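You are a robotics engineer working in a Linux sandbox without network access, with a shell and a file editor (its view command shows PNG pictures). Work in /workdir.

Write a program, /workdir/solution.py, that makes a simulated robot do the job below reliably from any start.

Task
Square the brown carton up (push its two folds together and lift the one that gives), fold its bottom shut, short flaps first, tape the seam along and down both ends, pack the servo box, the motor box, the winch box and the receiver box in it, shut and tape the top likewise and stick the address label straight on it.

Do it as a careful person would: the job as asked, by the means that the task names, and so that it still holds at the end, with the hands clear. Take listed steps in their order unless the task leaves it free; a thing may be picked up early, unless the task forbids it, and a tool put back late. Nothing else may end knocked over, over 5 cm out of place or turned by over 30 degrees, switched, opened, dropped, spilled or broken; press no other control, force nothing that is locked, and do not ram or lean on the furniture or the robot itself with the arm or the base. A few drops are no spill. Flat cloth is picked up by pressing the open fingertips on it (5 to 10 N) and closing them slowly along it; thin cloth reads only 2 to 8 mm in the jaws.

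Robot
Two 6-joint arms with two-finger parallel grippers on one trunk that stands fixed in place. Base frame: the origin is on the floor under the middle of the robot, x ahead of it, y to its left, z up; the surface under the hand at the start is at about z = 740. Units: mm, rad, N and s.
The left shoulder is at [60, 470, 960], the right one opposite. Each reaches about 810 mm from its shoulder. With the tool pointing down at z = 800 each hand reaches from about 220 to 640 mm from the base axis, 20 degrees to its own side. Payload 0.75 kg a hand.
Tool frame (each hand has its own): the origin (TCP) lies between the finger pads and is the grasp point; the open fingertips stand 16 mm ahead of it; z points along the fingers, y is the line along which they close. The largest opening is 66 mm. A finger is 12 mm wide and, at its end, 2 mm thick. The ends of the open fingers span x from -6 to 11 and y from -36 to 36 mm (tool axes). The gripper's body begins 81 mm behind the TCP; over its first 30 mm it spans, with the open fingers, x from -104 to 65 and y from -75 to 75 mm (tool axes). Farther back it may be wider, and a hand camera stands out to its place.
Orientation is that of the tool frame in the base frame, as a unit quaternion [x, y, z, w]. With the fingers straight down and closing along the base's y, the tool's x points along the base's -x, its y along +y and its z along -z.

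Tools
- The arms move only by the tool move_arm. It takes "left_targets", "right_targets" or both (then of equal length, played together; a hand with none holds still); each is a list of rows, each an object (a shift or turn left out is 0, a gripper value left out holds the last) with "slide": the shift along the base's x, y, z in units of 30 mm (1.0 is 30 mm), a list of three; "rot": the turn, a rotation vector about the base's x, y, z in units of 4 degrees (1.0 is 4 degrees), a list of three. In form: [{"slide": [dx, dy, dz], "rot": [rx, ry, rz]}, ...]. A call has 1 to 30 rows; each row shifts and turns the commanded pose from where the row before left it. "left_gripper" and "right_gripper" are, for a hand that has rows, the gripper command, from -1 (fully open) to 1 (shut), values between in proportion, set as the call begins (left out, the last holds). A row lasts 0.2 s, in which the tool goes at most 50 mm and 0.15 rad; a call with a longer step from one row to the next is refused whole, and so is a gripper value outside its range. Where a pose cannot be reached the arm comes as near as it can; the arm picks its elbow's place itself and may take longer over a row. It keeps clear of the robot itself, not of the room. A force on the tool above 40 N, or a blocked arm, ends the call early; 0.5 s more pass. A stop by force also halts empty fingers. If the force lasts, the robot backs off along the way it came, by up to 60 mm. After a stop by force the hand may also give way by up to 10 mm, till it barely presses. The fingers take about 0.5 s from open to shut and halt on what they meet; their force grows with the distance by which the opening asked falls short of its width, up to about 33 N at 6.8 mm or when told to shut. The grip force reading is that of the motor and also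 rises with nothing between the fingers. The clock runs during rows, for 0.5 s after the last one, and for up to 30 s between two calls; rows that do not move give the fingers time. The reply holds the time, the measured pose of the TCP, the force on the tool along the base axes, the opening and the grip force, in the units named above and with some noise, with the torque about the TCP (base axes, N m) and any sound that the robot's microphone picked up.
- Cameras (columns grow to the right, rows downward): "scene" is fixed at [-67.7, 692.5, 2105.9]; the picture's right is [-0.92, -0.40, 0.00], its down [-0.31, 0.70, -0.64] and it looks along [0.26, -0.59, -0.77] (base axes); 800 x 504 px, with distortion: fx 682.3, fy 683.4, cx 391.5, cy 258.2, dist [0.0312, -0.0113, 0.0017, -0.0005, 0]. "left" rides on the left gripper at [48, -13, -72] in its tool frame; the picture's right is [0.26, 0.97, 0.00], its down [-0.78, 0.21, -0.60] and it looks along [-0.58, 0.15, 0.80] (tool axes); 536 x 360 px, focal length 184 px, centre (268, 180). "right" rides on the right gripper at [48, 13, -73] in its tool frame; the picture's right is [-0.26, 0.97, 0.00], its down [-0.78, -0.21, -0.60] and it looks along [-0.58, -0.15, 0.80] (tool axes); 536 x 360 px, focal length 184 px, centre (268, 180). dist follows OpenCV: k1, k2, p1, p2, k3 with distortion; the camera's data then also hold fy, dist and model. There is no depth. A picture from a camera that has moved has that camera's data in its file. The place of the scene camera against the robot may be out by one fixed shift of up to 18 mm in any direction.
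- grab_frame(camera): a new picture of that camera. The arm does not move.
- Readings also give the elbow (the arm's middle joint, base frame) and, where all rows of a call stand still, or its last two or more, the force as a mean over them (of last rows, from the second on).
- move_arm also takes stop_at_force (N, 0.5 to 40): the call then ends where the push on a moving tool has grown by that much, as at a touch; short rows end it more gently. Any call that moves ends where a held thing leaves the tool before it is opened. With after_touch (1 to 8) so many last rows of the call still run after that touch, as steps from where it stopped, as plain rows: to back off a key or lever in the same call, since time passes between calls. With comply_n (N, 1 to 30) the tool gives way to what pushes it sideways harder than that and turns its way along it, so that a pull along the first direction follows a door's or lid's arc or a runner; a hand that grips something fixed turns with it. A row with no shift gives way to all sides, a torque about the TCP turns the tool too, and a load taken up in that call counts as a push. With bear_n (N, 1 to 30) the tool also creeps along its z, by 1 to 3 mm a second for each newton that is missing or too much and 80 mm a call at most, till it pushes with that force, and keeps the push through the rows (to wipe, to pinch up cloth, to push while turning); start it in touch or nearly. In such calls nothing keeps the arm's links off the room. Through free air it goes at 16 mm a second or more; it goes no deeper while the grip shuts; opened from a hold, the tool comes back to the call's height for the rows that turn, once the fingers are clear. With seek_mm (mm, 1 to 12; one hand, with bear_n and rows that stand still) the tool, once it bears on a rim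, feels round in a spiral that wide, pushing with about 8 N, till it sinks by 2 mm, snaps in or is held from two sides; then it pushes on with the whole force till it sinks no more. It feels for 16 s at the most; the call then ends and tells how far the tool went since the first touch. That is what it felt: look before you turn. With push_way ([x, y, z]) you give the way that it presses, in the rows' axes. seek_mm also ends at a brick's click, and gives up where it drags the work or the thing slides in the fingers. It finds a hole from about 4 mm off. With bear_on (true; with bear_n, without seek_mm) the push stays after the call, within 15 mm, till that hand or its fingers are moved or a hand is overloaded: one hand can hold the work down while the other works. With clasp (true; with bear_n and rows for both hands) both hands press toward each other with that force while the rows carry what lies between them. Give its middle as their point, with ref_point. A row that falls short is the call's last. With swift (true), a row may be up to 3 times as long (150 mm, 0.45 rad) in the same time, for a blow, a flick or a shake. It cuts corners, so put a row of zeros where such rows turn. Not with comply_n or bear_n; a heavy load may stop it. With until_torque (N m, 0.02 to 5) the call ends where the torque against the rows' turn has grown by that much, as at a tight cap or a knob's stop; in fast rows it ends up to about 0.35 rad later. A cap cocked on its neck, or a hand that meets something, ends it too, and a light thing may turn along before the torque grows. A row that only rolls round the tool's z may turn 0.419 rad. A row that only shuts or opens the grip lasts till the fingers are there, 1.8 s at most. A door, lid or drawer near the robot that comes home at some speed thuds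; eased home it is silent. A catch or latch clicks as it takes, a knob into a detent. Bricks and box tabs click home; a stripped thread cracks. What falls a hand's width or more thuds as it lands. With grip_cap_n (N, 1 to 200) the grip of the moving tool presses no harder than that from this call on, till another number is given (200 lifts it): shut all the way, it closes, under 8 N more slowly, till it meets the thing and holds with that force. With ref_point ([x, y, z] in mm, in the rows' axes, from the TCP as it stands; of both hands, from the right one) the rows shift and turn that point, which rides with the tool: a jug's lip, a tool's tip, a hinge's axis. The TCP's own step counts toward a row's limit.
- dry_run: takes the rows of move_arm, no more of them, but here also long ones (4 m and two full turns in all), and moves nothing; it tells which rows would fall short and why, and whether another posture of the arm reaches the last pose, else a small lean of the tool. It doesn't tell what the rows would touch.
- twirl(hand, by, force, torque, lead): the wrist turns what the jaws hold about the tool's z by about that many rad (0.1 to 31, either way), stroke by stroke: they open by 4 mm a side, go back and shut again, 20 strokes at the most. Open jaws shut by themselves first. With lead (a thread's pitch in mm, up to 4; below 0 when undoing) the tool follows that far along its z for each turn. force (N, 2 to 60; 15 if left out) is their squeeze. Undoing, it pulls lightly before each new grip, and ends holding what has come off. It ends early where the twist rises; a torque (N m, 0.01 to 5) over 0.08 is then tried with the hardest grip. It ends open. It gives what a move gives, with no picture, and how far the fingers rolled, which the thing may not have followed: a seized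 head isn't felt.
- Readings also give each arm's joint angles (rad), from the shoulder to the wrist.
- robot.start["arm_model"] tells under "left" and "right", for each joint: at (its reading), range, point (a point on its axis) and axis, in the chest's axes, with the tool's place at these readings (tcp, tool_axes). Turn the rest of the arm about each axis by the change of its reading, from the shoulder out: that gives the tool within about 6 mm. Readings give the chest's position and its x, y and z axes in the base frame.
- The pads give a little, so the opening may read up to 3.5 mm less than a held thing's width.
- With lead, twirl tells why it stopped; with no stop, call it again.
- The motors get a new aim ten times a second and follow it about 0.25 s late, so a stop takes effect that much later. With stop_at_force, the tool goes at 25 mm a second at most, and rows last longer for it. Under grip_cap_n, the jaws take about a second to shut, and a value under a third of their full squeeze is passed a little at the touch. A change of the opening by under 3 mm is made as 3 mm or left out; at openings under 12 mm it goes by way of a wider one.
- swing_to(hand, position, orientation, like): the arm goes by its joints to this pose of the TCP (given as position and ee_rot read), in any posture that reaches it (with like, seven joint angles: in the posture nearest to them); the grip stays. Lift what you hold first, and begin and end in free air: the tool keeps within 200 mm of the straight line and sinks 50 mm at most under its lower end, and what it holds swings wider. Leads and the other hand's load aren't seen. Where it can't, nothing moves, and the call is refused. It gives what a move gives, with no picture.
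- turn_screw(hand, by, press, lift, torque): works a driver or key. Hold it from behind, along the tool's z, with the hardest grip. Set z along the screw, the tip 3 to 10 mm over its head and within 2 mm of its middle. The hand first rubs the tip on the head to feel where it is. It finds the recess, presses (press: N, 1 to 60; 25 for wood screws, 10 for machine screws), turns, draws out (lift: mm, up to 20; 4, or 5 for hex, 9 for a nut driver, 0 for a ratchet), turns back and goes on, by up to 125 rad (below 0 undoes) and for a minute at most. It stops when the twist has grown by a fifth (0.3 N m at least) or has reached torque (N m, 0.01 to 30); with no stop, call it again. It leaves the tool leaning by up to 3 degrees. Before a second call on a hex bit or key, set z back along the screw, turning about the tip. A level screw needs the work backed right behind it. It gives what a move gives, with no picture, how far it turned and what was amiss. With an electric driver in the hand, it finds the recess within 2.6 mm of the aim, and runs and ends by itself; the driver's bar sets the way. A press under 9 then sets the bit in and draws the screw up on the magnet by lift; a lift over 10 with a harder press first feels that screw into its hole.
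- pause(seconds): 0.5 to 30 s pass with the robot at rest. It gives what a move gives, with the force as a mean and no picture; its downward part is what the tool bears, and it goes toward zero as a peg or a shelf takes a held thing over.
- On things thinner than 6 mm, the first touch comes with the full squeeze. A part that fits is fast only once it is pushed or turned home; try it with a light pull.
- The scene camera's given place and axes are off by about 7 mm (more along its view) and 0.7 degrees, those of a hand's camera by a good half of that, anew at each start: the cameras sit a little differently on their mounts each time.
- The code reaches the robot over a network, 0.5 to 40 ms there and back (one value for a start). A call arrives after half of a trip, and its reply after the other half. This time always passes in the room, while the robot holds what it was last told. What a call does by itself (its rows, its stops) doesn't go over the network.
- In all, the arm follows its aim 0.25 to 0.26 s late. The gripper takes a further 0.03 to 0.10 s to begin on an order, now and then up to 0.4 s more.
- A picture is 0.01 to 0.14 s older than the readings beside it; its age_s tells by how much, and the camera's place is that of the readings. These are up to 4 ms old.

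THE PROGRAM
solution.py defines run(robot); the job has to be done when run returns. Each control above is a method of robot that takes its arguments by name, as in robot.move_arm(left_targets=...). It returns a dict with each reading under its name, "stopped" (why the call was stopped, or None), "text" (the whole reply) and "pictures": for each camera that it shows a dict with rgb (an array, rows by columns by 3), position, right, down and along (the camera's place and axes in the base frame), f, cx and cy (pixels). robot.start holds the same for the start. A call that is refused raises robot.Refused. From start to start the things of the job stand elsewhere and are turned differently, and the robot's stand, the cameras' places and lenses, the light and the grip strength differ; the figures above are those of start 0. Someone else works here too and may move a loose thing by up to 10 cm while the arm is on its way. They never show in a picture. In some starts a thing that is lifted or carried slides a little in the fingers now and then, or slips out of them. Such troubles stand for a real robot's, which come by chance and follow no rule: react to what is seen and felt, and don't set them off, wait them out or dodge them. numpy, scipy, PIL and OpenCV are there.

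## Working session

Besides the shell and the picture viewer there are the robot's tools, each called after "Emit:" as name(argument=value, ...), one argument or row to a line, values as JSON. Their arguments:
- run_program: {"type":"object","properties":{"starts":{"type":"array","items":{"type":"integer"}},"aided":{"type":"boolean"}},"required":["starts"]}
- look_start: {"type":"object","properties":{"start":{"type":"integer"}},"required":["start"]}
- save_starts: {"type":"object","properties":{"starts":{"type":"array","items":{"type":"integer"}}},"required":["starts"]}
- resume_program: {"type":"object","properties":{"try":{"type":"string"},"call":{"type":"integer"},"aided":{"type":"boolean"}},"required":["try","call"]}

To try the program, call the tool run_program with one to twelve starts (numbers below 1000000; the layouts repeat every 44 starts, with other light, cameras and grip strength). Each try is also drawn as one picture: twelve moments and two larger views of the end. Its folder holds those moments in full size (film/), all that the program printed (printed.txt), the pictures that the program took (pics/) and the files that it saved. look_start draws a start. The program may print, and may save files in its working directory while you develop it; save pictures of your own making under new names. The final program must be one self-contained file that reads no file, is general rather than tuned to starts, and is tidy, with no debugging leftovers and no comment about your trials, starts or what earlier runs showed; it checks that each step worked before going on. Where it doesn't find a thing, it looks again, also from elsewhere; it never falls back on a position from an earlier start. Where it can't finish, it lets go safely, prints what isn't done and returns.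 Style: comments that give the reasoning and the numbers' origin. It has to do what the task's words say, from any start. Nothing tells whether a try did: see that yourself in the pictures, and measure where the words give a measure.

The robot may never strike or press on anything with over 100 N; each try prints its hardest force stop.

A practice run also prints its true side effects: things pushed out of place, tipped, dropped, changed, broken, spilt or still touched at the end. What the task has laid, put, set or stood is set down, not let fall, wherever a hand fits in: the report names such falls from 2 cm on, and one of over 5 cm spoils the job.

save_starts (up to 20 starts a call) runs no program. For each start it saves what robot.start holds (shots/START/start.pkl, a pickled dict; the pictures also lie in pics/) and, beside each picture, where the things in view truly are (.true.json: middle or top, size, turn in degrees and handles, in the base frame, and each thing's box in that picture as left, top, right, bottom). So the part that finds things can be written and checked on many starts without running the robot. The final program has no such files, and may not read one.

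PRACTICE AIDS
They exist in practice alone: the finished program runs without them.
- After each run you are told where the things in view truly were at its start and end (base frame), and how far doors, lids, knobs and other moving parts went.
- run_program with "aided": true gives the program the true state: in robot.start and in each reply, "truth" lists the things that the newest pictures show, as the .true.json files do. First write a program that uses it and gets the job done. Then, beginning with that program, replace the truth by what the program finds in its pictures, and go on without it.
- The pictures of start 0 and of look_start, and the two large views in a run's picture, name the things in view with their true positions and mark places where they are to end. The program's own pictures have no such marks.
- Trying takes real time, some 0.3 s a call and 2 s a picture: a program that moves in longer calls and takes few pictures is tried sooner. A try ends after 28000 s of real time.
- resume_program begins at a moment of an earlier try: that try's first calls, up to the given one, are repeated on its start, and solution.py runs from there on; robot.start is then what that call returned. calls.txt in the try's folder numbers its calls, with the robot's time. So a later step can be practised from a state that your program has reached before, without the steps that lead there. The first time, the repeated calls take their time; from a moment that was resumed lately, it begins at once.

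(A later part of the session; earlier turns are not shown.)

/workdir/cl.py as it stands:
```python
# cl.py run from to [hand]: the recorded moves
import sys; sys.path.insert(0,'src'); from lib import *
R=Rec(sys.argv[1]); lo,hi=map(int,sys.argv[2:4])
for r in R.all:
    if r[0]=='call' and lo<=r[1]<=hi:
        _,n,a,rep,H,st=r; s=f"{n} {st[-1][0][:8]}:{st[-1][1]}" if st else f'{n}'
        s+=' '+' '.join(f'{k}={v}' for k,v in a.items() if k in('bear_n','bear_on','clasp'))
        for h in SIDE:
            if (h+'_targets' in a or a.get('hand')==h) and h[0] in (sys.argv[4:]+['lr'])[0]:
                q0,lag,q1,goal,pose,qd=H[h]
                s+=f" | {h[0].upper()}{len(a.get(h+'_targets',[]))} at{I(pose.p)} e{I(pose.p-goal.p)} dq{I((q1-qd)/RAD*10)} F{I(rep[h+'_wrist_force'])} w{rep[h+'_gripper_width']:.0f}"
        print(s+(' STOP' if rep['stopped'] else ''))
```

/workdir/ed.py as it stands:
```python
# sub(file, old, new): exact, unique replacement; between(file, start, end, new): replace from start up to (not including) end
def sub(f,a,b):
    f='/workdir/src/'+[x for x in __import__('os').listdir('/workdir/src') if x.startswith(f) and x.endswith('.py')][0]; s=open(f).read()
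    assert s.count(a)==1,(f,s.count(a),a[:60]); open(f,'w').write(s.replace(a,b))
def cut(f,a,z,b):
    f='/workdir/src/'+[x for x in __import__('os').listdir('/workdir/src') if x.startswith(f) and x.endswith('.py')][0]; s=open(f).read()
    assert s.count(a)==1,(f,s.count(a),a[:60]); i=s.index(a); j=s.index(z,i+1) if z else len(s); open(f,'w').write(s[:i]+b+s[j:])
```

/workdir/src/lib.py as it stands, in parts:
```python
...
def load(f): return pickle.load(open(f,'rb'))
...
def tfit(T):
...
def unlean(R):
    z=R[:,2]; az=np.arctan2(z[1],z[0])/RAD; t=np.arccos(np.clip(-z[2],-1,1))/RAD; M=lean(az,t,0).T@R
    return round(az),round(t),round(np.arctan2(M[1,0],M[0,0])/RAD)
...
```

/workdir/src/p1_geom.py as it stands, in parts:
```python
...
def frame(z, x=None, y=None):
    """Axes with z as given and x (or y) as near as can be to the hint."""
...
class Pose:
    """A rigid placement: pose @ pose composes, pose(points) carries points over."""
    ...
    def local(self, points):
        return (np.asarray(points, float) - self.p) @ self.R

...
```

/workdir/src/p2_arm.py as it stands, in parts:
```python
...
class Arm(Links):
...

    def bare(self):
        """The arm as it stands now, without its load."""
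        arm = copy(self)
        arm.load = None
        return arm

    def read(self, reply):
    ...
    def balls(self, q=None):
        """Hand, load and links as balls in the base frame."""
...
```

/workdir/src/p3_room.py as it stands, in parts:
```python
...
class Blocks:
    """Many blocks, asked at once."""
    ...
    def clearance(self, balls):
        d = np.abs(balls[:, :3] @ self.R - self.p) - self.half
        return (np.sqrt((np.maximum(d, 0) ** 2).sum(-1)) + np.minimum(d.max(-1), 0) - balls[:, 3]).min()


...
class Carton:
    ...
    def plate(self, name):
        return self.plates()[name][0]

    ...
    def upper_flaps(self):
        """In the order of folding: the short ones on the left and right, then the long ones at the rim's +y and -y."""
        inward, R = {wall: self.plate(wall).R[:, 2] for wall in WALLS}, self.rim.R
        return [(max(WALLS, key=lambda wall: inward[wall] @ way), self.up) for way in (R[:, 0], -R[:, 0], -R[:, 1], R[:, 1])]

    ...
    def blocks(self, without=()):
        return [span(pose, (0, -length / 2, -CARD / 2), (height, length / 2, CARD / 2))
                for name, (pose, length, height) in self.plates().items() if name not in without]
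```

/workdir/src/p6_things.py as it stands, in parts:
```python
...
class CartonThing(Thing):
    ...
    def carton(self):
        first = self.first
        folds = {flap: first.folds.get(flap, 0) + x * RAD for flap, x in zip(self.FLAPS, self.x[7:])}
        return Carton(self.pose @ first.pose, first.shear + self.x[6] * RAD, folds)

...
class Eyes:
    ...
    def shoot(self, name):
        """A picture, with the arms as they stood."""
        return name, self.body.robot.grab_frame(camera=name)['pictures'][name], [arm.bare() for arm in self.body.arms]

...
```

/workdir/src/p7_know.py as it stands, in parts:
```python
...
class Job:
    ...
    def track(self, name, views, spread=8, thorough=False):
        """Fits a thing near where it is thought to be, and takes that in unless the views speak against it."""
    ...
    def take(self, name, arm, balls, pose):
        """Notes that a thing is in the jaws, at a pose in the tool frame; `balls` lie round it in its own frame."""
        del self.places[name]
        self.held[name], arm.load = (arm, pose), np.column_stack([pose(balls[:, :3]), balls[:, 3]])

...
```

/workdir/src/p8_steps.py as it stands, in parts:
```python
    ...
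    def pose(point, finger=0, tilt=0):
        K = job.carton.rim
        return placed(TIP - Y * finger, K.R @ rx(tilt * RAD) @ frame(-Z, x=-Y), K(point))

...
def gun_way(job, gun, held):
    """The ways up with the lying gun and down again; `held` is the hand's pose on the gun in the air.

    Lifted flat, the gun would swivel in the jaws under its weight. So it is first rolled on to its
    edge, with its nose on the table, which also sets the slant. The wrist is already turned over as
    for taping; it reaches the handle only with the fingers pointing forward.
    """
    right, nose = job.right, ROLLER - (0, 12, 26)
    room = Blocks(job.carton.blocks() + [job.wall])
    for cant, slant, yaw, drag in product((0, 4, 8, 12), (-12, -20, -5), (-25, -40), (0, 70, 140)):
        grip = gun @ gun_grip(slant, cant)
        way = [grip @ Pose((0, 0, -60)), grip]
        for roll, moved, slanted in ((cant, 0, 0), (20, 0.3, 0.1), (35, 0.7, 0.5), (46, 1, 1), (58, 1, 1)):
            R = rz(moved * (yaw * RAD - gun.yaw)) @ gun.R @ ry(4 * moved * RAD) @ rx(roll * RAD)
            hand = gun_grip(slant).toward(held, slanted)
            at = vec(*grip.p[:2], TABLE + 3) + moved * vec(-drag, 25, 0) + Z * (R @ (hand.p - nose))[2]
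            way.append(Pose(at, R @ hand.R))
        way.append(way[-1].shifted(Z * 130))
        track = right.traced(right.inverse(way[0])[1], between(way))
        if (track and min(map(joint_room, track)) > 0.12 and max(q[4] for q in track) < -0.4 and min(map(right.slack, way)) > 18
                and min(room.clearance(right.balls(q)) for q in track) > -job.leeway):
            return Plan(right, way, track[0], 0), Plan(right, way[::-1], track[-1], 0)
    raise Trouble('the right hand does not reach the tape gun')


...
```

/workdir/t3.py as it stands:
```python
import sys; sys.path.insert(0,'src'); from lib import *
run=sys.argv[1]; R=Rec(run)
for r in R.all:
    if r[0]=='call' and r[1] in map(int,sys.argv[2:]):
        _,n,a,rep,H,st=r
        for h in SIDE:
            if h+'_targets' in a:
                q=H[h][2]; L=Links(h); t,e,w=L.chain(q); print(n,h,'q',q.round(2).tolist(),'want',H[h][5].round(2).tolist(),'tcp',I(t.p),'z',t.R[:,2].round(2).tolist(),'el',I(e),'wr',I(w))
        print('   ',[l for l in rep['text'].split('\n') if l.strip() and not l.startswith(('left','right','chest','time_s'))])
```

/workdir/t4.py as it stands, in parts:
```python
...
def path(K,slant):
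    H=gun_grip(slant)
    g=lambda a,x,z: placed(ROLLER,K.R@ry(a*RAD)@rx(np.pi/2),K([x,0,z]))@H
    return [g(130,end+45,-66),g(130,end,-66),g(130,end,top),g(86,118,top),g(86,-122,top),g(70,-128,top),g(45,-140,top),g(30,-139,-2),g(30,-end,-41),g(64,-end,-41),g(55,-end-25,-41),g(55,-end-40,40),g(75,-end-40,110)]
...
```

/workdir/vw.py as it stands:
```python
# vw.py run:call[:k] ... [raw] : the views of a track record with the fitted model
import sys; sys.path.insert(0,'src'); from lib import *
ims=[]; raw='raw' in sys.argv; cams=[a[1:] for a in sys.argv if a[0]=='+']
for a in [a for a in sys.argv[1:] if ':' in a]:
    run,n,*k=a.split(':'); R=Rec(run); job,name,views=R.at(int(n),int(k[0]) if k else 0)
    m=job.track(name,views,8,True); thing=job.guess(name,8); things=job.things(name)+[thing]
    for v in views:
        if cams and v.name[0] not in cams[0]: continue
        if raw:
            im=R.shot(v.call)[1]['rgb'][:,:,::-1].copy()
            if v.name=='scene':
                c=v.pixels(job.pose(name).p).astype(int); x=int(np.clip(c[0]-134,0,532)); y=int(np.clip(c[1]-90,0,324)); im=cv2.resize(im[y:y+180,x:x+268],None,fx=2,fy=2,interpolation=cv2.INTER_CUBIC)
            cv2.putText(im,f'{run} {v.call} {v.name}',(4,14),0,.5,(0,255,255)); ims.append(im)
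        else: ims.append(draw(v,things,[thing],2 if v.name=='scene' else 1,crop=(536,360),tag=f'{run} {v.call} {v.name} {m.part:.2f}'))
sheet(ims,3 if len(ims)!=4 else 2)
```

```bash
cd /workdir; cat > /tmp/e1.py <<'E'
from ed import *
sub('p8','''    room = Blocks(job.carton.blocks() + [job.wall])
    for cant, slant, yaw, drag in product((0, 4, 8, 12), (-12, -20, -5), (-25, -40), (0, 70, 140)):
''','''    room, loaded = Blocks(job.carton.blocks() + [job.wall]), right.holding(GUN_BALLS, held.inv())
    for aside, cant, slant, yaw, drag in product((25, 65, 105), (0, 4, 8, 12), (-12, -20, -5), (-25, -40), (0, 70, 140)):
''')
sub('p8','vec(-drag, 25, 0)','vec(-drag, aside, 0)')
sub('p8','room.clearance(right.balls(q)) for q in track) > -job.leeway):','room.clearance(loaded.balls(q)) for q in track[3:]) > -job.leeway):')
sub('p2','''    def bare(self):
        """The arm as it stands now, without its load."""
        arm = copy(self)
        arm.load = None
        return arm
''','''    def holding(self, balls=None, pose=Pose()):
        """The arm as it stands now, bare or with the balls of a thing at a pose in its tool frame."""
        arm = copy(self)
        arm.load = None if balls is None else np.column_stack([pose(balls[:, :3]), balls[:, 3]])
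        return arm
''')
sub('p6','arm.bare()','arm.holding()')
sub('p7','(arm, pose), np.column_stack([pose(balls[:, :3]), balls[:, 3]])','(arm, pose), arm.holding(balls, pose).load')
E
python /tmp/e1.py; python t8.py 0 10 90 -30 | grep not; python t8.py 0 10 -70 -60; python cl.py 096/17 613 644 | cut -c1-170; sed -n '/^613 /,$p' runs/096_start17/log.txt | head -30 | cut -c1-170
```

```text
0 gun[413,-699] y13 c[352,-276] yaw-40 slant-12 cant-0 shift[0,65,40] to 0.51 back 0.53
1 gun[342,-625] y20 c[352,-165] yaw-40 slant-12 cant0 shift[0,65,40] to 0.51 back 0.53
2 gun[434,-605] y0 c[395,-160] yaw-25 slant-12 cant4 shift[0,65,40] to 0.51 back 0.53
3 gun[317,-509] y9 c[352,-140] yaw-40 slant-5 cant8 shift[0,65,39] to 0.49 back 0.53
4 gun[382,-564] y20 c[352,-140] yaw-40 slant-12 cant4 shift[0,65,40] to 0.51 back 0.53
5 gun[311,-676] y7 c[352,-213] yaw-40 slant-12 cant-0 shift[0,65,40] to 0.52 back 0.53
6 gun[523,-520] y16 c[432,-140] yaw-40 slant-12 cant4 shift[0,65,40] to 0.51 back 0.53
7 gun[452,-610] y-6 c[436,-165] yaw-25 slant-12 cant4 shift[0,65,40] to 0.52 back 0.53
8 gun[509,-626] y8 c[431,-155] yaw-25 slant-20 cant0 shift[0,65,40] to 0.51 back 0.53
9 gun[441,-613] y22 c[395,-160] yaw-25 slant-12 cant0 shift[0,65,40] to 0.51 back 0.53
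614 lay_down:643  | R3 at[480,-362,979] e[1,1,3] dq[1,1,-8,0,6,5] F[-1,0,-7] w34
615 lay_down:644  | R30 at[422,-384,826] e[-3,1,2] dq[1,-7,9,0,-3,1] F[1,1,3] w34
616 lay_down:644  | R3 at[417,-383,811] e[-3,2,-1] dq[2,1,5,1,1,-1] F[3,1,3] w34
617 lay_down:644  | R1 at[417,-387,810] e[-4,-1,-2] dq[-2,1,5,-3,1,3] F[-5,1,-2] w34
618 lay_down:644  | R1 at[420,-386,811] e[0,-1,-1] dq[-1,1,-1,-2,1,1] F[-2,0,-6] w34
622 pin_down:541  | L3 at[437,-29,954] e[-2,-1,4] dq[1,-2,-3,6,5,-3] F[2,-2,-4] w0
623 pin_down:544  | L15 at[380,-129,973] e[-2,-1,0] dq[1,1,-3,2,2,3] F[-9,18,-2] w0
624 pin_down:544  | L1 at[381,-129,974] e[-1,-2,1] dq[1,3,-5,0,2,-4] F[2,-6,2] w0
625 pin_down:544  | L1 at[381,-128,971] e[-1,-1,-3] dq[1,3,0,-1,0,-1] F[9,-18,2] w0
626 pin_down:544  | L1 at[383,-126,970] e[1,1,-3] dq[-1,3,0,1,2,-1] F[8,-18,0] w0
627 pin_down:544  | L1 at[382,-127,973] e[0,0,0] dq[1,-1,3,-3,-2,0] F[10,-19,2] w0
628 pin_down:544  | L4 at[383,-129,947] e[1,-1,1] dq[1,1,-3,-4,-2,5] F[2,-4,5] w0
629 pin_down:545 bear_n=20 bear_on=True | L12 at[387,-131,940] e[4,-4,-5] dq[-2,-7,40,-13,-71,10] F[3,-6,21] w0
630 lay_down:647  | R3 at[411,-369,796] e[-3,-3,-6] dq[-4,8,1,-4,1,-4] F[3,-1,3] w34
631 lay_down:647  | R1 at[413,-365,799] e[-1,1,-3] dq[1,4,1,2,-1,3] F[1,0,-7] w34
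632 lay_down:647  | R1 at[414,-366,802] e[-1,0,0] dq[1,-1,1,-1,1,0] F[0,1,-7] w34
633 lay_down:648  | R10 at[408,-336,779] e[1,-4,-3] dq[-6,3,-1,-3,-2,3] F[5,-6,0] w34
634 lay_down:648  | R1 at[405,-331,779] e[-3,1,-3] dq[1,4,3,1,-1,-4] F[9,-5,-12] w34
635 lay_down:648  | R1 at[406,-332,781] e[-2,0,-1] dq[0,1,3,1,-1,-3] F[1,-2,-11] w34
636 pinch_fl:151  | R3 at[407,-333,782] e[-1,0,0] dq[0,-1,2,-1,-1,2] F[2,-4,-6] w2
637 lay_down:650  | L15 at[365,20,1013] e[-3,2,-56] dq[1,21,75,5,-81,-9] F[6,-10,0] w0
638 lay_down:651  | R28 at[391,-310,920] e[4,2,8] dq[0,-9,2,16,1,-25] F[-4,2,13] w3
639 lay_down:651  | R1 at[391,-310,920] e[4,2,8] dq[0,-8,1,16,1,-5] F[-2,3,22] w4
640 lay_down:651  | R1 at[391,-310,919] e[4,2,7] dq[2,-6,-7,8,3,4] F[-3,2,31] w4
641 lay_down:651  | R1 at[391,-310,919] e[4,2,7] dq[2,-5,-7,8,4,3] F[8,3,37] w4
642 lay_down:651  | R1 at[390,-311,918] e[3,1,6] dq[1,-5,-4,8,5,3] F[-2,0,1] w3 STOP
643  | R3 at[391,-310,920] e[1,0,2] dq[0,0,-1,4,2,-1] F[-2,-1,2] w22
644  | R8 at[413,-359,985] e[0,1,-4] dq[3,5,-2,-4,-2,-4] F[-1,0,-7] w22
613 t880 lay_down [491,-211]
  621 track carton slr 321/90%/1.3 b[468,-205,876] y12 W88 fb89 lb91 bb90 rb85 | err[-1,2,-1] y-0 W0 
   >>642 stopped in row 1 (right hand): the force on the tool passed its limit at 43 N (the readings are L[1,-3,2] R[-2,0,1]
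  !!642 lay_down: Trouble('the right hand was stopped or lost its hold') line [651]
Once more, as the right hand was stopped or lost its hold.
  648 track carton slr 349/9%/3.4! b[468,-205,876] y12 W88 fb89 lb91 bb90 rb85 | err[9,30,34] y13 W0 rt=12 TILT[ 0.6 -0.  -0.8]
  648 hunt carton slr 284/24%/2.2! b[468,-205,876] y12 W88 fb89 lb91 bb90 rb85 | err[9,30,34] y13 W0 rt=12 TILT[ 0.6 -0.  -0.8] 0s
  648 track carton slr 349/9%/3.4! b[468,-205,876] y12 W88 fb89 lb91 bb90 rb85 | err[9,30,34] y13 W0 rt=12 TILT[ 0.6 -0.  -0.8]
  651 track carton slrr 500/12%/2.5! b[468,-205,876] y12 W88 fb89 lb91 bb90 rb85 | err[-73,37,83] y17 W0 rt=12 TILT[ 1. -0.  0.]
  651 hunt carton slrr 428/19%/1.9! b[468,-205,876] y12 W88 fb89 lb91 bb90 rb85 | err[-73,37,83] y17 W0 rt=12 TILT[ 1. -0.  0.] 0s
  651 track carton slrr 469/7%/3.2! b[468,-205,876] y12 W88 fb89 lb91 bb90 rb85 | err[-73,37,83] y17 W0 rt=12 TILT[ 1. -0.  0.]
  654 track carton slrrl 602/8%/2.7! b[468,-205,876] y12 W88 fb89 lb91 bb90 rb85 | err[-73,37,83] y17 W0 rt=12 TILT[ 1. -0.  0.]
  654 hunt carton slrrl 578/16%/1.9! b[468,-205,876] y12 W88 fb89 lb91 bb90 rb85 | err[-73,37,83] y17 W0 rt=12 TILT[ 1. -0.  0.] 1s
  654 track carton slrrl 602/7%/2.7! b[468,-205,876] y12 W88 fb89 lb91 bb90 rb85 | err[-73,37,83] y17 W0 rt=12 TILT[ 1. -0.  0.]
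  656 track carton slrrlr 720/7%/2.5! b[468,-205,876] y12 W88 fb89 lb91 bb90 rb85 | err[-73,37,83] y17 W0 rt=12 TILT[1. 0. 0.]
  656 hunt carton slrrlr 657/41%/1.0! b[468,-205,876] y12 W88 fb89 lb91 bb90 rb85 | err[-73,37,83] y17 W0 rt=12 TILT[1. 0. 0.] 1s
  656 track carton slrrlr 721/7%/2.4! b[468,-205,876] y12 W88 fb89 lb91 bb90 rb85 | err[-73,37,83] y17 W0 rt=12 TILT[1. 0. 0.]
  658 track carton slrrlrl 813/6%/2.1! b[468,-205,876] y12 W88 fb89 lb91 bb90 rb85 | err[-73,37,83] y17 W0 rt=12 TILT[ 1. -0.  0.]
  658 hunt carton slrrlrl 718/44%/0.9! b[468,-205,876] y12 W88 fb89 lb91 bb90 rb85 | err[-73,37,83] y17 W0 rt=12 TILT[ 1. -0.  0.] 1s
  658 track carton slrrlrl 812/6%/2.0! b[468,-205,876] y12 W88 fb89 lb91 bb90 rb85 | err[-73,37,83] y17 W0 rt=12 TILT[ 1. -0.  0.]
  660 track carton slrrlrlr 961/6%/1.9! b[468,-205,876] y12 W88 fb89 lb91 bb90 rb85 | err[-73,37,83] y17 W0 rt=12 TILT[ 1. -0.  0.]
  660 hunt carton slrrlrlr 836/46%/0.9! b[468,-205,876] y12 W88 fb89 lb91 bb90 rb85 | err[-73,37,83] y17 W0 rt=12 TILT[ 1. -0.  0.] 2s
  660 track carton slrrlrlr 966/6%/1.9! b[468,-205,876] y12 W88 fb89 lb91 bb90 rb85 | err[-73,37,83] y17 W0 rt=12 TILT[ 1. -0.  0.]
  662 track carton slrrlrlrl 1090/7%/1.8! b[468,-205,876] y12 W88 fb89 lb91 bb90 rb85 | err[-73,37,83] y17 W0 rt=12 TILT[ 1. -0.  0.]
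  662 hunt carton slrrlrlrl 944/51%/0.9! b[468,-205,876] y12 W88 fb89 lb91 bb90 rb85 | err[-73,37,83] y17 W0 rt=12 TILT[ 1. -0.  0.] 2s
  662 track carton slrrlrlrl 1088/7%/1.8! b[468,-205,876] y12 W88 fb89 lb91 bb90 rb85 | err[-73,37,83] y17 W0 rt=12 TILT[ 1. -0.  0.]
Once more, as the carton is not to be seen.
  665 track carton slr 430/8%/3.1! b[468,-205,876] y12 W88 fb89 lb91 bb90 rb85 | err[-73,37,83] y17 W0 rt=12 TILT[ 1. -0.  0.]
  665 hunt carton slr 374/52%/1.2! b[468,-205,876] y12 W88 fb89 lb91 bb90 rb85 | err[-73,37,83] y17 W0 rt=12 TILT[ 1. -0.  0.] 0s
  665 track carton slr 430/8%/3.0! b[468,-205,876] y12 W88 fb89 lb91 bb90 rb85 | err[-73,37,83] y17 W0 rt=12 TILT[ 1. -0.  0.]
```

```bash
cd /workdir; sed -n '/stage 2/,/>>1028/p' runs/096_start11/log.txt | grep -v -E "peek|track carton" | cut -c1-150
```

```text
== 750 stage 2 turn it over
753 t990 slide_shut [472,-115] 
772 t1012 lay_down [487,-115]
805 t1060 tip_up top [437,-205] 
== 823 stage 3 pack the servo box
  825 track servo sr 23/100%/4.4! [383,213,765] y3 | err[2,1,0] y0
  828 track servo srr 46/93%/2.9 [383,212,765] y3 | err[3,0,0] y0
828 t1095 pack_box servo box
  835 track servo slr 73/95%/2.1 [382,212,765] y3 | err[2,0,0] y-0
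     left room -6 (-90, 45, 0) slack 132 q5 0.5
  !!838 pack_box: Trouble('the left hand has no room for its next step') line [766, 743]
Once more, as the left hand has no room for its next step.
840 t1111 put_back servo box
  843 track servo slr 53/49%/4.3! [382,214,944] y3 held[3,0,3] | err[2,0,0] y-0
  848 track servo slr 54/80%/2.8 [382,211,895] y2 held[2,0,3] | err[2,-1,0] y-1
  858 track servo slr 65/97%/2.4 [385,213,765] y3 | err[2,0,0] y-0
  858 hunt motor slr 59/86%/2.2 [383,118,769] y2 | err[1,2,0] y-0 0s
858 t1124 pack_box servo box
  863 track servo slr 104/94%/1.7 [385,212,765] y3 | err[2,-1,0] y-0
  871 track servo slr 59/95%/2.6 [372,-24,810] y-0 held[1,0,4] | err[2,0,-1] y-0
  880 track servo slr 64/98%/2.0 [374,-28,756] y1 | err[2,1,0] y-0
880 t1149 pack_box servo box
  887 track servo slr 97/97%/1.9 [374,-27,756] y1 | err[1,2,0] y-0
  899 track servo slr 83/96%/2.4 [447,-211,968] y84 held[-2,0,6] | err[1,1,-2] y0
  908 track servo slr 34/100%/2.4 [490,-209,763] y84 | err[0,2,0] y0
== 908 stage 4 pack the motor box
  911 track motor slr 69/78%/2.2 [383,116,769] y2 | err[2,0,0] y-0
911 t1185 pack_box motor box
  916 track motor slr 71/92%/2.0 [383,116,769] y2 | err[2,0,0] y-0
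  924 track motor slr 48/92%/2.7 [371,-24,816] y0 held[4,0,5] | err[1,-1,0] y-1
  935 track motor slr 31/100%/3.1 [373,-26,760] y1 | err[1,-1,0] y1
935 t1210 pack_box motor box
  942 track motor slr 85/100%/1.9 [372,-24,760] y1 | err[1,1,0] y1
     right room 5 (174, 15, -180) slack 81 q5 1.7
  957 track motor slr 61/98%/3.0 [415,-209,972] y-96 held[-3,0,6] | err[1,1,-3] y0
  969 track motor slr 29/100%/2.8 [385,-198,773] y-97 | err[1,2,6] y0
== 969 stage 5 pack the winch box
  971 track winch sl 31/87%/3.4 [476,217,767] y3 | err[2,0,0] y-0
971 t1252 pack_box winch box
  975 track winch sl 54/98%/2.3 [476,216,767] y2 | err[2,-1,0] y-1
  986 track winch slr 36/100%/3.5 [373,-51,813] y-0 held[4,0,3] | err[1,-1,0] y-1
  999 track winch slr 44/59%/3.5! [376,-57,769] y-0 | err[1,1,11] y1
  999 hunt winch slr 29/97%/3.0 [376,-58,758] y-1 | err[1,0,0] y0 0s
  999 track winch slr 29/97%/3.3 [376,-58,758] y-1 | err[1,0,0] y0
999 t1282 pack_box winch box
     right room 6 (-91, 24, 0) slack 20 q5 1.7
  1010 track winch slr 92/99%/1.8 [376,-58,758] y-1 | err[2,0,0] y0
   >>1012 stopped in row 2 (right hand): the force on the tool passed its limit at 46 N (the readings are L[-1,0,1] R[-11,-14,25]
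  !!1013 pack_box: Trouble('the winch box is not in the jaws') line [764, 739]
Once more, as the winch box is not in the jaws.
  1018 track winch slr 72/100%/2.1 [376,-56,758] y-1 | err[1,2,0] y-0
1018 t1306 pack_box winch box
  1026 track winch slr 91/99%/1.8 [376,-58,758] y-1 | err[2,0,0] y0
   >>1028 stopped in row 2 (right hand): the force on the tool passed its limit at 52 N (the readings are L[-1,-1,0] R[-7,-10,1]
```

```bash
cd /workdir; python vw.py 096/11:1010 096/11:969 raw; python cl.py 096/11 1004 1014 r | cut -c1-140; python t3.py 096/11 1011 1012; grep -E "^ *(1007|1008|1009|957|954|955|956|1010) " runs/096_start11/log.txt | cut -c1-200
```

```text
1004 carry_bo:736  | R1 at[375,-59,814] e[-1,-1,-3] dq[-1,2,2,1,0,1] F[11,18,-4] w66
1005 carry_bo:736  | R1 at[375,-58,815] e[-1,0,-2] dq[1,1,2,-1,-1,-1] F[5,8,-6] w66
1006 carry_bo:736  | R1 at[378,-57,818] e[2,1,1] dq[-2,0,-4,1,-1,-1] F[-3,-4,-6] w66
1007 carry_bo:736  | R1 at[377,-58,819] e[1,0,2] dq[-2,0,-5,1,4,-1] F[14,23,-3] w66
1011 carry_bo:737  | R6 at[381,-48,799] e[5,10,37] dq[6,-29,-18,-12,20,-5] F[-4,-2,37] w66
1012 carry_bo:737  | R2 at[381,-46,799] e[5,11,37] dq[7,-29,-19,-13,18,-5] F[-11,-14,25] w66 STOP
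1013 carry_bo:738  | R3 at[381,-47,800] e[0,0,1] dq[0,-1,0,0,2,1] F[-6,-11,1] w39
1014  | R9 at[376,-29,915] e[-2,-1,-6] dq[1,3,8,-1,-2,-1] F[13,21,1] w39
1011 right q [1.01, 1.09, 0.68, -0.23, 1.66, 2.66] want [1.0, 1.14, 0.71, -0.21, 1.63, 2.66] tcp [381,-44,798] z [0.04, -0.36, -0.93] el [216,-221,1045] wr [372,28,984]
    ['stops so far: 9, the hardest at 40 N']
1012 right q [1.01, 1.09, 0.68, -0.24, 1.66, 2.66] want [1.0, 1.14, 0.71, -0.21, 1.63, 2.66] tcp [381,-43,798] z [0.05, -0.36, -0.93] el [215,-220,1045] wr [371,29,985]
    ['stops so far: 10, the hardest at 46 N', 'stopped in row 2 (right hand): the force on the tool passed its limit at 46 N (the readings are from after the stop); the commanded pose is now the measured one']
  954 track carton slr 233/94%/1.9 t[431,-209,794] y85 W89 rt12 | err[-1,3,2] y-0 W0 
  957 track motor slr 61/98%/3.0 [415,-209,972] y-96 held[-3,0,6] | err[1,1,-3] y0
  1010 track winch slr 92/99%/1.8 [376,-58,758] y-1 | err[2,0,0] y0
```

View /workdir/v/a.png

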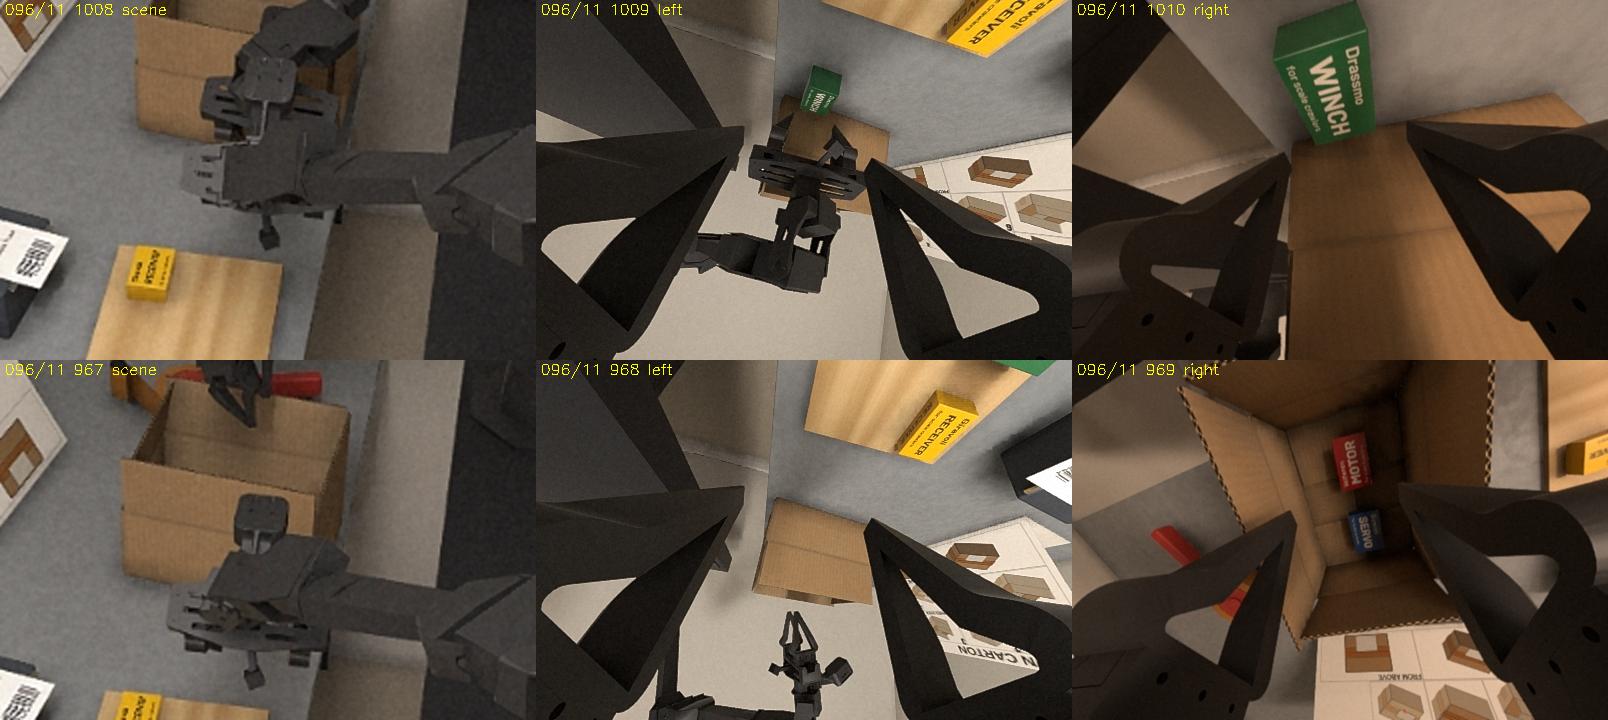

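```bash
cd /workdir; cat > /tmp/t.py <<'E'
import sys; sys.path.insert(0,'/workdir/src'); from lib import *
R=Rec('096/11')
for n in (1011,1028,1041,1053,1069,1082):
    r=[r for r in R.all if r[0]=='call' and r[1]==n][0]; P=r[4]['right'][4]
    TR.clear()
    for m,x in R.shots.items():
        if m<=n: TR.update(x[5]); 
    s=[x for m,x in R.shots.items() if m<=n][-3:]; F={}
    for x in s: F.update(x[5])
    c=tfit(F); fl=c.upper_flaps[2]; pl=c.plate(fl); e=P.local(pl([[85,y,0] for y in np.arange(-117,118,4)])); e=e[np.abs(e[:,1]).argmin()]
    job=R.at([x[1] for x in R.seen if x[1]<=n][-1])[0]; e2=P.local(job.carton.plate(job.carton.upper_flaps[2])([[85,y,0] for y in np.arange(-117,118,4)])); e2=e2[np.abs(e2[:,1]).argmin()]
    print(n,cs(c),I(P.p),'edge in tool',I(e),'believed',I(e2),'F',I(P.R.T@r[3]['right_wrist_force']))
E
python /tmp/t.py
```

```text
1011 t[435,-210,793] y85 W89 rt11 [381,-48,799] edge in tool [-110,-1,-95] believed [-113,0,-96] F [-16,-3,-34]
1028 t[436,-209,793] y85 W89 ft-5 rt11 [382,-50,800] edge in tool [-105,-1,-95] believed [-111,-1,-95] F [-10,-7,3]
1041 t[436,-209,793] y85 W89 ft-5 rt11 [382,-52,800] edge in tool [-105,-1,-95] believed [-110,0,-95] F [4,3,-5]
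1053 t[436,-209,793] y85 W89 ft-5 rt11 [382,-48,801] edge in tool [-106,0,-94] believed [-112,0,-94] F [-10,-6,3]
1069 t[436,-209,793] y85 W89 ft-5 rt11 [382,-47,800] edge in tool [-108,-1,-93] believed [-113,-1,-94] F [-13,-8,3]
1082 t[436,-209,793] y85 W89 ft-5 rt11 [381,-49,800] edge in tool [-106,-1,-95] believed [-112,-1,-95] F [-5,-3,2]
```

```bash
cd /workdir; sed -n '1,/stage 1/p' runs/096_start11/log.txt | grep -v -E "peek" | cut -c1-170; python cl.py 096/11 50 57 | cut -c1-220;  python cl.py 096/11 73 78 | cut -c1-220; python cl.py 096/11 133 137 | cut -c1-220;
```

```text
gauge [-3,-2,0] bo[432,165,744]y2 se[383,213,765]y3|err[2,1,0]y-0 mo[387,113,769]y3|err[2,1,0]y-0 wi[476,217,767]y2|err[2,0,0]y-1 re[481,117,761]y2|err[2,0,0]y-1 fe[629,1
== 39 stage 0 open the carton
  41 track carton sr 274/100%/2.0 l[464,-204,745] y5 W2  | err[-2,-1,1] y-0 W0 
41 t73 crack_carton 20 0
  49 track carton slr 283/98%/1.2 l[465,-203,747] y5 W3  | err[-1,0,2] y-0 W1 
   >>55 stopped in row 22 (right hand): the arm was blocked (hand on something outside); the commanded  L[-3,3,2] R[-1,-1,2]
  60 track carton slr 305/96%/1.2 l[471,-205,747] y5 W3  | err[-1,0,2] y-0 W1 
60 t120 crack_carton 23 0
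  71 track carton slr 285/96%/1.2 l[471,-206,747] y5 W3  | err[-1,0,2] y-0 W1 
   >>76 stopped in row 3 (left hand): the force on the tool passed its limit at 40 N (the readings are  L[2,-4,-1] R[2,0,-1]
  83 track carton slr 327/98%/1.1 l[472,-206,746] y5 W3  | err[0,0,1] y-0 W1 
83 t149 crack_carton 23 -3
  90 track carton slr 259/96%/1.2 l[472,-205,747] y5 W3  | err[0,0,2] y-0 W1 
   >>95 stopped in row 3 (left hand): the force on the tool passed its limit at 40 N (the readings are  L[-3,3,1] R[-3,1,-2]
  102 track carton slr 311/98%/1.1 l[472,-207,746] y4 W3  | err[-1,0,1] y-1 W1 
102 t175 crack_carton 26 3
  109 track carton slr 290/95%/1.2 l[472,-206,747] y4 W3  | err[-1,0,2] y-1 W1 
   >>114 stopped in row 3 (left hand): the force on the tool passed its limit at 40 N (the readings are  L[-4,5,1] R[-2,0,0]
  121 track carton slr 328/99%/1.1 l[473,-209,746] y4 W3  | err[-1,0,1] y-1 W1 
121 t202 crack_carton 20 0
  129 track carton slr 285/96%/1.2 l[472,-210,747] y4 W3  | err[-2,0,2] y-1 W1 
   >>135 stopped in row 22 (right hand): the arm was blocked (hand on something outside); the commanded  L[3,-3,3] R[1,0,1]
  140 track carton slr 293/98%/1.2 l[478,-214,747] y4 W3  | err[-1,0,2] y-0 W1 
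140 t230 crack_carton 23 0
  147 track carton slr 279/98%/1.2 l[478,-214,747] y4 W3  | err[-1,0,2] y-0 W1 
  158 track carton slr 274/96%/1.2 l[476,-214,758] y4 W11  | err[-1,-1,2] y-0 W1 
158 t257 open_carton
  168 track carton slr 401/98%/1.4 l[476,-214,758] y4 W11  | err[-1,-1,1] y-0 W1 
  184 track carton slr 267/92%/2.0 l[477,-210,825] y6 W77  | err[-1,-7,-2] y-3 W0 
184 t306 tip_up bottom [437,-140] 
     right room 15 (23, 64, -82) slack 13 q5 0.6
  191 track carton slr 270/87%/1.7 l[478,-211,824] y7 W76  | err[0,1,-2] y-0 W1 
  204 track carton slr 299/92%/2.0 b[433,-147,876] y10 W77 rb-5 | err[-12,8,-3] y-6 W0  TILT[-1.  -0.1  0.1]
== 204 stage 1 square it up, shut and tape its bottom
50 stand_at:55  | L3 at[411,12,758] e[-2,1,-4] dq[0,4,-1,4,3,-4] F[-7,9,5] w0 | R3 at[453,-421,763] e[2,2,1] dq[2,1,-3,-1,-1,7] F[3,0,4] w0
51 stand_at:56  | L1 at[413,11,759] e[0,0,-3] dq[0,4,0,-2,-3,-2] F[9,-10,-6] w0 | R1 at[452,-422,762] e[1,1,0] dq[1,1,-2,-1,-1,2] F[4,1,1] w0
52 stand_at:57 bear_n=4 | L8 at[417,6,762] e[4,-5,0] dq[0,2,3,2,-26,0] F[2,-2,3] w0
53 crack_ca:87 bear_n=4 | R8 at[453,-422,754] e[2,0,-8] dq[-1,12,1,0,-19,-1] F[-4,0,6] w0
54 crack_ca:90  | L23 at[421,2,759] e[14,4,-4] dq[-13,7,-1,-1,-22,-5] F[-2,13,17] w0 | R23 at[452,-416,782] e[5,-26,-16] dq[-30,21,2,-19,-28,-13] F[2,-21,-7] w0
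55 crack_ca:92  | R22 at[460,-398,870] e[16,-64,-13] dq[-83,9,12,-25,-27,-22] F[-1,-1,2] w0 STOP
56 crack_ca:93  | R20 at[455,-422,832] e[4,1,5] dq[-1,-5,-3,5,-2,-2] F[-1,1,-8] w0
57 crack_ca:94  | L7 at[417,48,839] e[13,5,-9] dq[-12,12,1,-5,-24,-1] F[9,-10,-5] w0
73 stand_at:56  | L1 at[417,7,760] e[-1,-1,-1] dq[1,2,-1,4,0,2] F[-10,12,4] w0 | R1 at[457,-424,760] e[0,1,-1] dq[0,1,0,2,-1,-4] F[6,2,-2] w0
74 stand_at:57 bear_n=4 | L8 at[422,7,757] e[3,-2,-4] dq[0,5,2,-5,-18,1] F[-3,4,13] w0
75 crack_ca:87 bear_n=4 | R8 at[462,-426,758] e[5,-1,-3] dq[-1,3,4,-4,-25,4] F[2,0,5] w0
76 crack_ca:90  | L24 at[423,5,757] e[13,7,0] dq[-13,1,0,-7,-8,1] F[2,-4,-1] w0 | R24 at[466,-423,757] e[13,-32,-45] dq[7,57,8,-160,-100,126] F[2,0,-1] w0 STOP
77 crack_ca:92  | R30 at[455,-347,886] e[4,0,7] dq[0,-4,-11,-3,8,4] F[-1,-1,-8] w0
78 crack_ca:92  | R3 at[453,-336,894] e[4,1,7] dq[1,-2,-12,-4,9,7] F[-1,0,-9] w0
133 crack_ca:87 bear_n=4 | R8 at[461,-428,754] e[4,1,-8] dq[2,12,-1,-6,-20,2] F[-4,-1,9] w0
134 crack_ca:90  | L23 at[429,-4,758] e[13,4,-4] dq[-11,7,-3,-5,-17,-1] F[-9,22,18] w0 | R23 at[457,-423,780] e[4,-27,-17] dq[-28,20,6,-26,-32,-8] F[4,-21,-5] w0
135 crack_ca:92  | R22 at[463,-406,866] e[13,-66,-16] dq[-82,9,20,-27,-33,-22] F[1,0,1] w0 STOP
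136 crack_ca:93  | R20 at[461,-429,831] e[4,1,5] dq[-1,-6,-2,4,-5,-4] F[-1,0,-9] w0
137 crack_ca:94  | L7 at[425,43,837] e[11,6,-10] dq[-12,12,2,-1,-19,-7] F[10,-11,-5] w0
```

```bash
cd /workdir; for r in 096/0 096/9 096/17 095/0 095/9 095/17 095/11 093/0 093/9; do python cl.py $r 45 80 2>/dev/null | grep -E "crack_ca:(8[0-9]|9[012]) " | grep -E "L[0-9]+ .*R|STOP" | sed "s|^|$r |" | cut -c1-200; done;  python cl.py 096/11 150 154 | cut -c1-200; ls runs | tail -22 | tr '\n' ' '
```

```text
096/0 56 crack_ca:90  | L21 at[324,-134,756] e[10,6,-1] dq[-8,0,1,-7,2,4] F[0,9,11] w0 | R21 at[302,-554,793] e[4,-15,-7] dq[-14,10,-3,-23,-27,4] F[-2,-19,-5] w0
096/9 54 crack_ca:90  | L22 at[422,-16,756] e[17,6,-2] dq[-15,4,-1,1,-17,-17] F[-4,19,19] w0 | R22 at[426,-441,791] e[6,-25,-12] dq[-29,18,0,-25,-27,-5] F[-2,-25,-5] w0
096/9 55 crack_ca:92  | R22 at[432,-425,869] e[12,-66,-20] dq[-90,15,21,-25,-42,-40] F[4,2,3] w0 STOP
096/9 73 crack_ca:90  | L23 at[425,-17,752] e[17,5,-2] dq[-15,6,-4,2,-17,-5] F[-5,20,18] w0 | R23 at[421,-444,786] e[3,-26,-11] dq[-30,12,5,-24,-27,-13] F[-2,-26,-3] w0
096/17 59 crack_ca:90  | L24 at[392,-89,755] e[1,1,0] dq[-1,-1,2,0,0,5] F[6,-7,6] w0 | R24 at[486,-505,785] e[6,-22,-12] dq[-23,20,-2,5,-35,-22] F[3,-13,-5] w0
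095/0 65 crack_ca:87  | L30 at[333,-139,758] e[10,1,-2] dq[-8,4,1,-3,-17,2] F[-2,14,15] w0 | R30 at[302,-544,827] e[2,-16,-6] dq[-19,7,0,-20,-24,1] F[-3,-18,0] w0
095/0 67 crack_ca:87  | L9 at[336,-138,758] e[9,0,-2] dq[-6,7,-6,-6,-10,8] F[6,-9,2] w0 | R9 at[304,-540,840] e[2,-31,-22] dq[-46,35,4,-29,-55,-24] F[-2,-1,4] w0 STOP
095/0 69 crack_ca:90  | L15 at[328,-142,775] e[-1,-6,15] dq[3,-10,-7,0,5,1] F[8,-18,-6] w0 | R15 at[299,-569,826] e[1,0,0] dq[-2,0,-1,4,-2,-7] F[0,1,-8] w0
095/9 65 crack_ca:87  | L30 at[417,-9,754] e[7,7,-1] dq[-8,0,2,-5,0,-2] F[2,6,9] w0 | R30 at[427,-426,814] e[3,-20,-11] dq[-20,10,5,-20,-22,0] F[-1,-14,-2] w0
095/9 67 crack_ca:87  | L11 at[417,-9,754] e[3,3,-1] dq[-4,0,2,2,-1,-8] F[-4,8,7] w0 | R11 at[429,-404,853] e[5,-17,-8] dq[-17,6,5,-19,-18,-2] F[-4,-15,2] w0
095/9 69 crack_ca:90  | L17 at[417,-12,756] e[1,-1,1] dq[1,0,-2,-2,-1,-3] F[-8,9,2] w0 | R17 at[424,-448,811] e[0,0,-13] dq[0,15,6,-1,-22,1] F[-2,0,-7] w0
095/17 65 crack_ca:87  | L30 at[394,-88,755] e[0,1,0] dq[0,-3,6,-1,-4,5] F[-2,5,9] w0 | R30 at[485,-498,807] e[7,-21,-13] dq[-24,20,1,10,-39,-32] F[6,-15,-4] w0
095/17 67 crack_ca:87  | L12 at[395,-88,755] e[-3,-1,0] dq[2,-3,6,2,-5,1] F[-3,5,8] w0 | R12 at[482,-476,850] e[7,-19,-11] dq[-22,15,5,6,-40,-25] F[4,-14,2] w0
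095/17 69 crack_ca:90  | L17 at[400,-87,755] e[1,-2,0] dq[0,2,-4,1,-3,-2] F[-12,17,11] w0 | R17 at[487,-518,806] e[0,-1,-20] dq[-2,26,9,10,-38,-11] F[-2,1,-8] w0
093/0 61 crack_ca:87  | L30 at[322,-126,754] e[6,5,-1] dq[-5,0,-1,-8,6,7] F[-4,16,9] w0 | R30 at[305,-542,824] e[4,-12,-7] dq[-10,13,-5,-19,-21,5] F[1,-14,-4] w0
093/0 62 crack_ca:87  | L10 at[322,-127,754] e[1,2,-1] dq[-1,0,0,-4,4,7] F[2,0,10] w0 | R10 at[307,-520,858] e[4,-11,-6] dq[-10,10,-2,-18,-21,1] F[-2,-13,-1] w0
093/0 63 crack_ca:90  | L18 at[325,-129,755] e[3,-1,0] dq[-1,0,2,-3,-10,5] F[-1,5,4] w0 | R18 at[301,-569,815] e[2,0,-11] dq[-1,18,2,1,-22,-3] F[-1,1,-9] w0
093/9 61 crack_ca:87  | L30 at[417,-10,753] e[7,4,-2] dq[-8,2,-1,0,-6,-4] F[-11,20,13] w0 | R30 at[423,-424,822] e[3,-18,-10] dq[-23,13,4,-11,-20,-11] F[-3,-17,-4] w0
093/9 62 crack_ca:87  | L10 at[418,-9,752] e[4,1,-2] dq[-4,3,-2,3,-4,-3] F[-14,21,13] w0 | R10 at[424,-403,858] e[4,-17,-8] dq[-21,6,9,-11,-24,-11] F[-4,-16,2] w0
093/9 63 crack_ca:90  | L18 at[420,-9,753] e[4,0,-1] dq[-2,2,-2,-2,-6,3] F[4,0,6] w0 | R18 at[420,-447,814] e[0,0,-13] dq[-1,16,6,3,-23,-3] F[-3,1,-7] w0
150 stand_at:57 bear_n=4 | L8 at[430,-1,757] e[2,-2,-4] dq[-1,6,-1,2,-12,-2] F[-5,7,12] w0
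151 crack_ca:87 bear_n=4 | R8 at[464,-431,754] e[4,2,-7] dq[1,10,0,1,-21,1] F[-4,-2,11] w0
152 crack_ca:90  | L23 at[431,-4,756] e[12,6,-1] dq[-12,2,1,1,-13,-3] F[-5,17,11] w0 | R23 at[462,-421,780] e[5,-23,-17] dq[-24,22,1,-21,-28,-11] F[2,-18,-5] w0
153 crack_ca:92  | R22 at[463,-363,882] e[8,-19,-1] dq[-19,-6,10,-19,-26,-5] F[-6,-18,9] w0
154 crack_ca:93  | R19 at[460,-434,808] e[-1,1,-18] dq[1,21,8,0,-29,0] F[-2,1,-7] w0
090_start0 090_start1 090_start5 090_start9 091_start0 091_start1 091_start5 091_start9 092_start1 093_start0 093_start17 093_start5 093_start9 094_start5 095_start0 095_start17 095_start2 095_start9 096_start0 096_start11 096_start17 096_start9 
```

```bash
cd /workdir; sed -n '/^def crack_carton/,/^@patient/p' old/src_095/p8_steps.py | sed -n '8,40p'; for r in 095/9 096/9 096/11 096/0 096/17; do python - <<E
import sys; sys.path.insert(0,'src'); from lib import *
R=Rec('$r')
for r in R.all:
    if r[0]=='call' and r[1]<160 and r[5] and r[5][-1][0]=='crack_carton' and 'bear_n' in r[2]:
        job=R.at([x[1] for x in R.seen if x[1]<=r[1]][-1])[0]; C=job.carton.pose
        L=[q for q in R.all if q[0]=='call' and q[1]==r[1]-1][0][4]['left'][4]; Rr=r[4]['right'][4]
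        print('$r',r[1],'L',unlean(C.R.T@L.R),I(C.local(L(TIP))),'R',unlean(C.R.T@Rr.R),I(C.local(Rr(TIP))))
E
done
```

```text
    C = job.carton.pose
    way = C.R[:, 1]
    body.hands({left: 0, right: 0})
    # Angle of the walls, lean of the tool and push in N.
    steps = ((1.2, -2, force), (7, 6, force), (16, 8, 0.6 * force), (29, 8, 6), (42, 8, 2))

    def plans(x):
        stops = [[placed(TIP, R, C([x, y, z])) for y, z in ((132, 35), (130, 5))]
                 for R in leans((-60, -75, -90), (12, 18, 24), (0, 150, 180, 210), C.R)]
        pushes = [[placed(TIP, C.R @ rx((across + skew) * RAD) @ ry(along * RAD) @ DOWN @ rz(roll),
                          C([np.clip(x, -34, 34), y, z]))
                   for across, (y, z) in [(-2, (-304, 30)), (-2, (-303, 5))]
                   + [(across, under_fold(a, 4, 1.5 + a / 6)) for a, across, _ in steps]]
                  for along in (0, -15, 15) for roll in (0, np.pi)]
        return job.plan(left, stops), job.plan(right, pushes)

    stop, path = stand_at_folds(job, plans, (-34, 0, -64, 34), 8)
    lift = Z * (job.touch(right).p[2] - path[1].p[2] + 5)
    # The left arm is not led: stretched out, it would read its own friction as a force of 25 N.
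    body.move({left: [left.braced(stop, -way * s[2], standing=True) for s in steps],
               right: [right.braced(pose.shifted(lift), way * s[2]) for pose, s in zip(path[2:], steps)]},
              press=body.arms, unled=[left], step=4)
    body.move({left: [stop], right: [path[4].shifted(-way * 4), path[1].shifted(Z * 12), path[0].shifted(Z * 40)]}, step=9)
    retreat(body, left, way * 14 + Z * 4, -90 * stop.R[:, 2])
    job.carton = job.carton.sheared(8 * RAD)


@patient
096/9 53 L (-73, 20, -148) [-31,125,3] R (-37, 3, -38) [-23,-301,4]
096/9 72 L (-60, 26, -150) [-32,127,0] R (-78, 2, -79) [-34,-303,-3]
096/11 53 L (-60, 20, 0) [-29,125,6] R (-69, 2, -69) [-31,-302,-2]
096/11 75 L (-59, 19, 1) [-31,128,1] R (-48, 3, -48) [-28,-304,2]
096/11 94 L (-60, 20, 0) [-31,125,2] R (-70, 5, -70) [-28,-302,2]
096/11 113 L (-60, 20, 0) [-31,125,3] R (30, 2, 31) [-28,-303,3]
096/11 133 L (-60, 20, 0) [-30,123,6] R (-66, 2, -67) [-30,-303,-2]
096/11 151 L (-60, 19, 0) [-32,128,1] R (-59, 2, -59) [-30,-301,-2]
096/0 55 L (-60, 25, 0) [-32,129,2] R (-171, 14, -170) [-29,-303,2]
096/17 58 L (-74, 24, 150) [-37,132,1] R (-9, 17, -10) [-24,-305,2]Traceback (most recent call last):
  File "<stdin>", line 6, in <module>
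IndexError: list index out of range
```

```bash
cd /workdir; for d in runs/09[0-6]_*; do echo -n "${d#runs/} "; sed -n '1,/ open_carton/p' $d/log.txt | grep -E "crack_carton [0-9]|track carton|stopped" | awk '/crack_carton/{printf " |F%s",$4; n=0} /track carton/{match($0,/ W[0-9]+/); w=substr($0,RSTART+1,RLENGTH-1); if(n++>0) printf " %s",w} /stopped/{printf " STOP(%s)",$6}'; echo; done; python cl.py 096/9 73 74 | cut -c1-200
```

```text
090_start0 
090_start1 
090_start5 
090_start9 
091_start0  |F21 STOP((left) W5 |F24 STOP((left) W16 W17
091_start1  |F21 W8
091_start5  |F21 W10
091_start9  |F21 W7
092_start1 
093_start0  |F21 W10
093_start17  |F21 W8 W8 W8 W8 W8 W8 W8 W8 W8 W8 W8 W8 W8 W8
093_start5  |F21 STOP((right) W3 |F24 W7
093_start9  |F21 W7
094_start5 
095_start0  |F20 STOP((left) W5 |F23 STOP((right) W5 |F23 STOP((left) W7
095_start17  |F20 W7
095_start2  |F20 W6
095_start9  |F20 W8
096_start0  |F20 W12
096_start11  |F20 STOP((right) W3 |F23 STOP((left) W3 |F23 STOP((left) W3 |F26 STOP((left) W3 |F20 STOP((right) W3 |F23 W11
096_start17  |F20 W12
096_start9  |F20 STOP((right) W4 |F23 W12
73 crack_ca:90  | L23 at[425,-17,752] e[17,5,-2] dq[-15,6,-4,2,-17,-5] F[-5,20,18] w0 | R23 at[421,-444,786] e[3,-26,-11] dq[-30,12,5,-24,-27,-13] F[-2,-26,-3] w0
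74 crack_ca:92  | R22 at[427,-381,886] e[8,-19,3] dq[-22,-12,9,-18,-20,-9] F[-8,-19,15] w0sed: can't read runs/092_start1/log.txt: No such file or directory
```

```bash
cd /workdir; python - <<'E'
import json
for i in range(20):
    T={}
    for c in ['scene','left','right']:
        for t in json.load(open(f'shots/{i}/pics/000_{c}.true.json'))['things']: T[t['name']]=t
    print(i,[(n.split()[2],t['now']) for n,t in T.items() if n.endswith('wall')][:1],end=' ')
print(); print([t for n,t in T.items() if n.endswith('wall')][0]); print(T['brown carton'])
E
```

```text
0 [('back', 178.0)] 1 [('back', 178.0)] 2 [('left', 2.0)] 3 [('left', 2.0)] 4 [('left', 2.0)] 5 [('left', 2.0)] 6 [('left', 2.0)] 7 [('back', 178.0)] 8 [('left', 2.0)] 9 [('left', 2.0)] 10 [('left', 2.0)] 11 [('left', 2.0)] 12 [('left', 2.0)] 13 [('left', 2.0)] 14 [('left', 2.0)] 15 [('left', 2.0)] 16 [('left', 2.0)] 17 [('back', 178.0)] 18 [('back', 178.0)] 19 [('back', 178.0)] 
{'name': 'brown carton back wall', 'centre': [452.0, -405.0, 752.0], 'moves': 'turns', 'axis': [-1.0, -0.02, 0.0], 'pivot': [455.0, -525.0, 750.0], 'now': 178.0, 'shut_open': [90.0, 0.0], 'box': [171, 22, 323, 141]}
{'name': 'brown carton', 'centre': [448.0, -236.0, 742.0], 'size': [240.0, 101.0, 4.0], 'yaw': -89.0, 'tilt': 0, 'foot_top_z': [740.0, 743.0]}
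```

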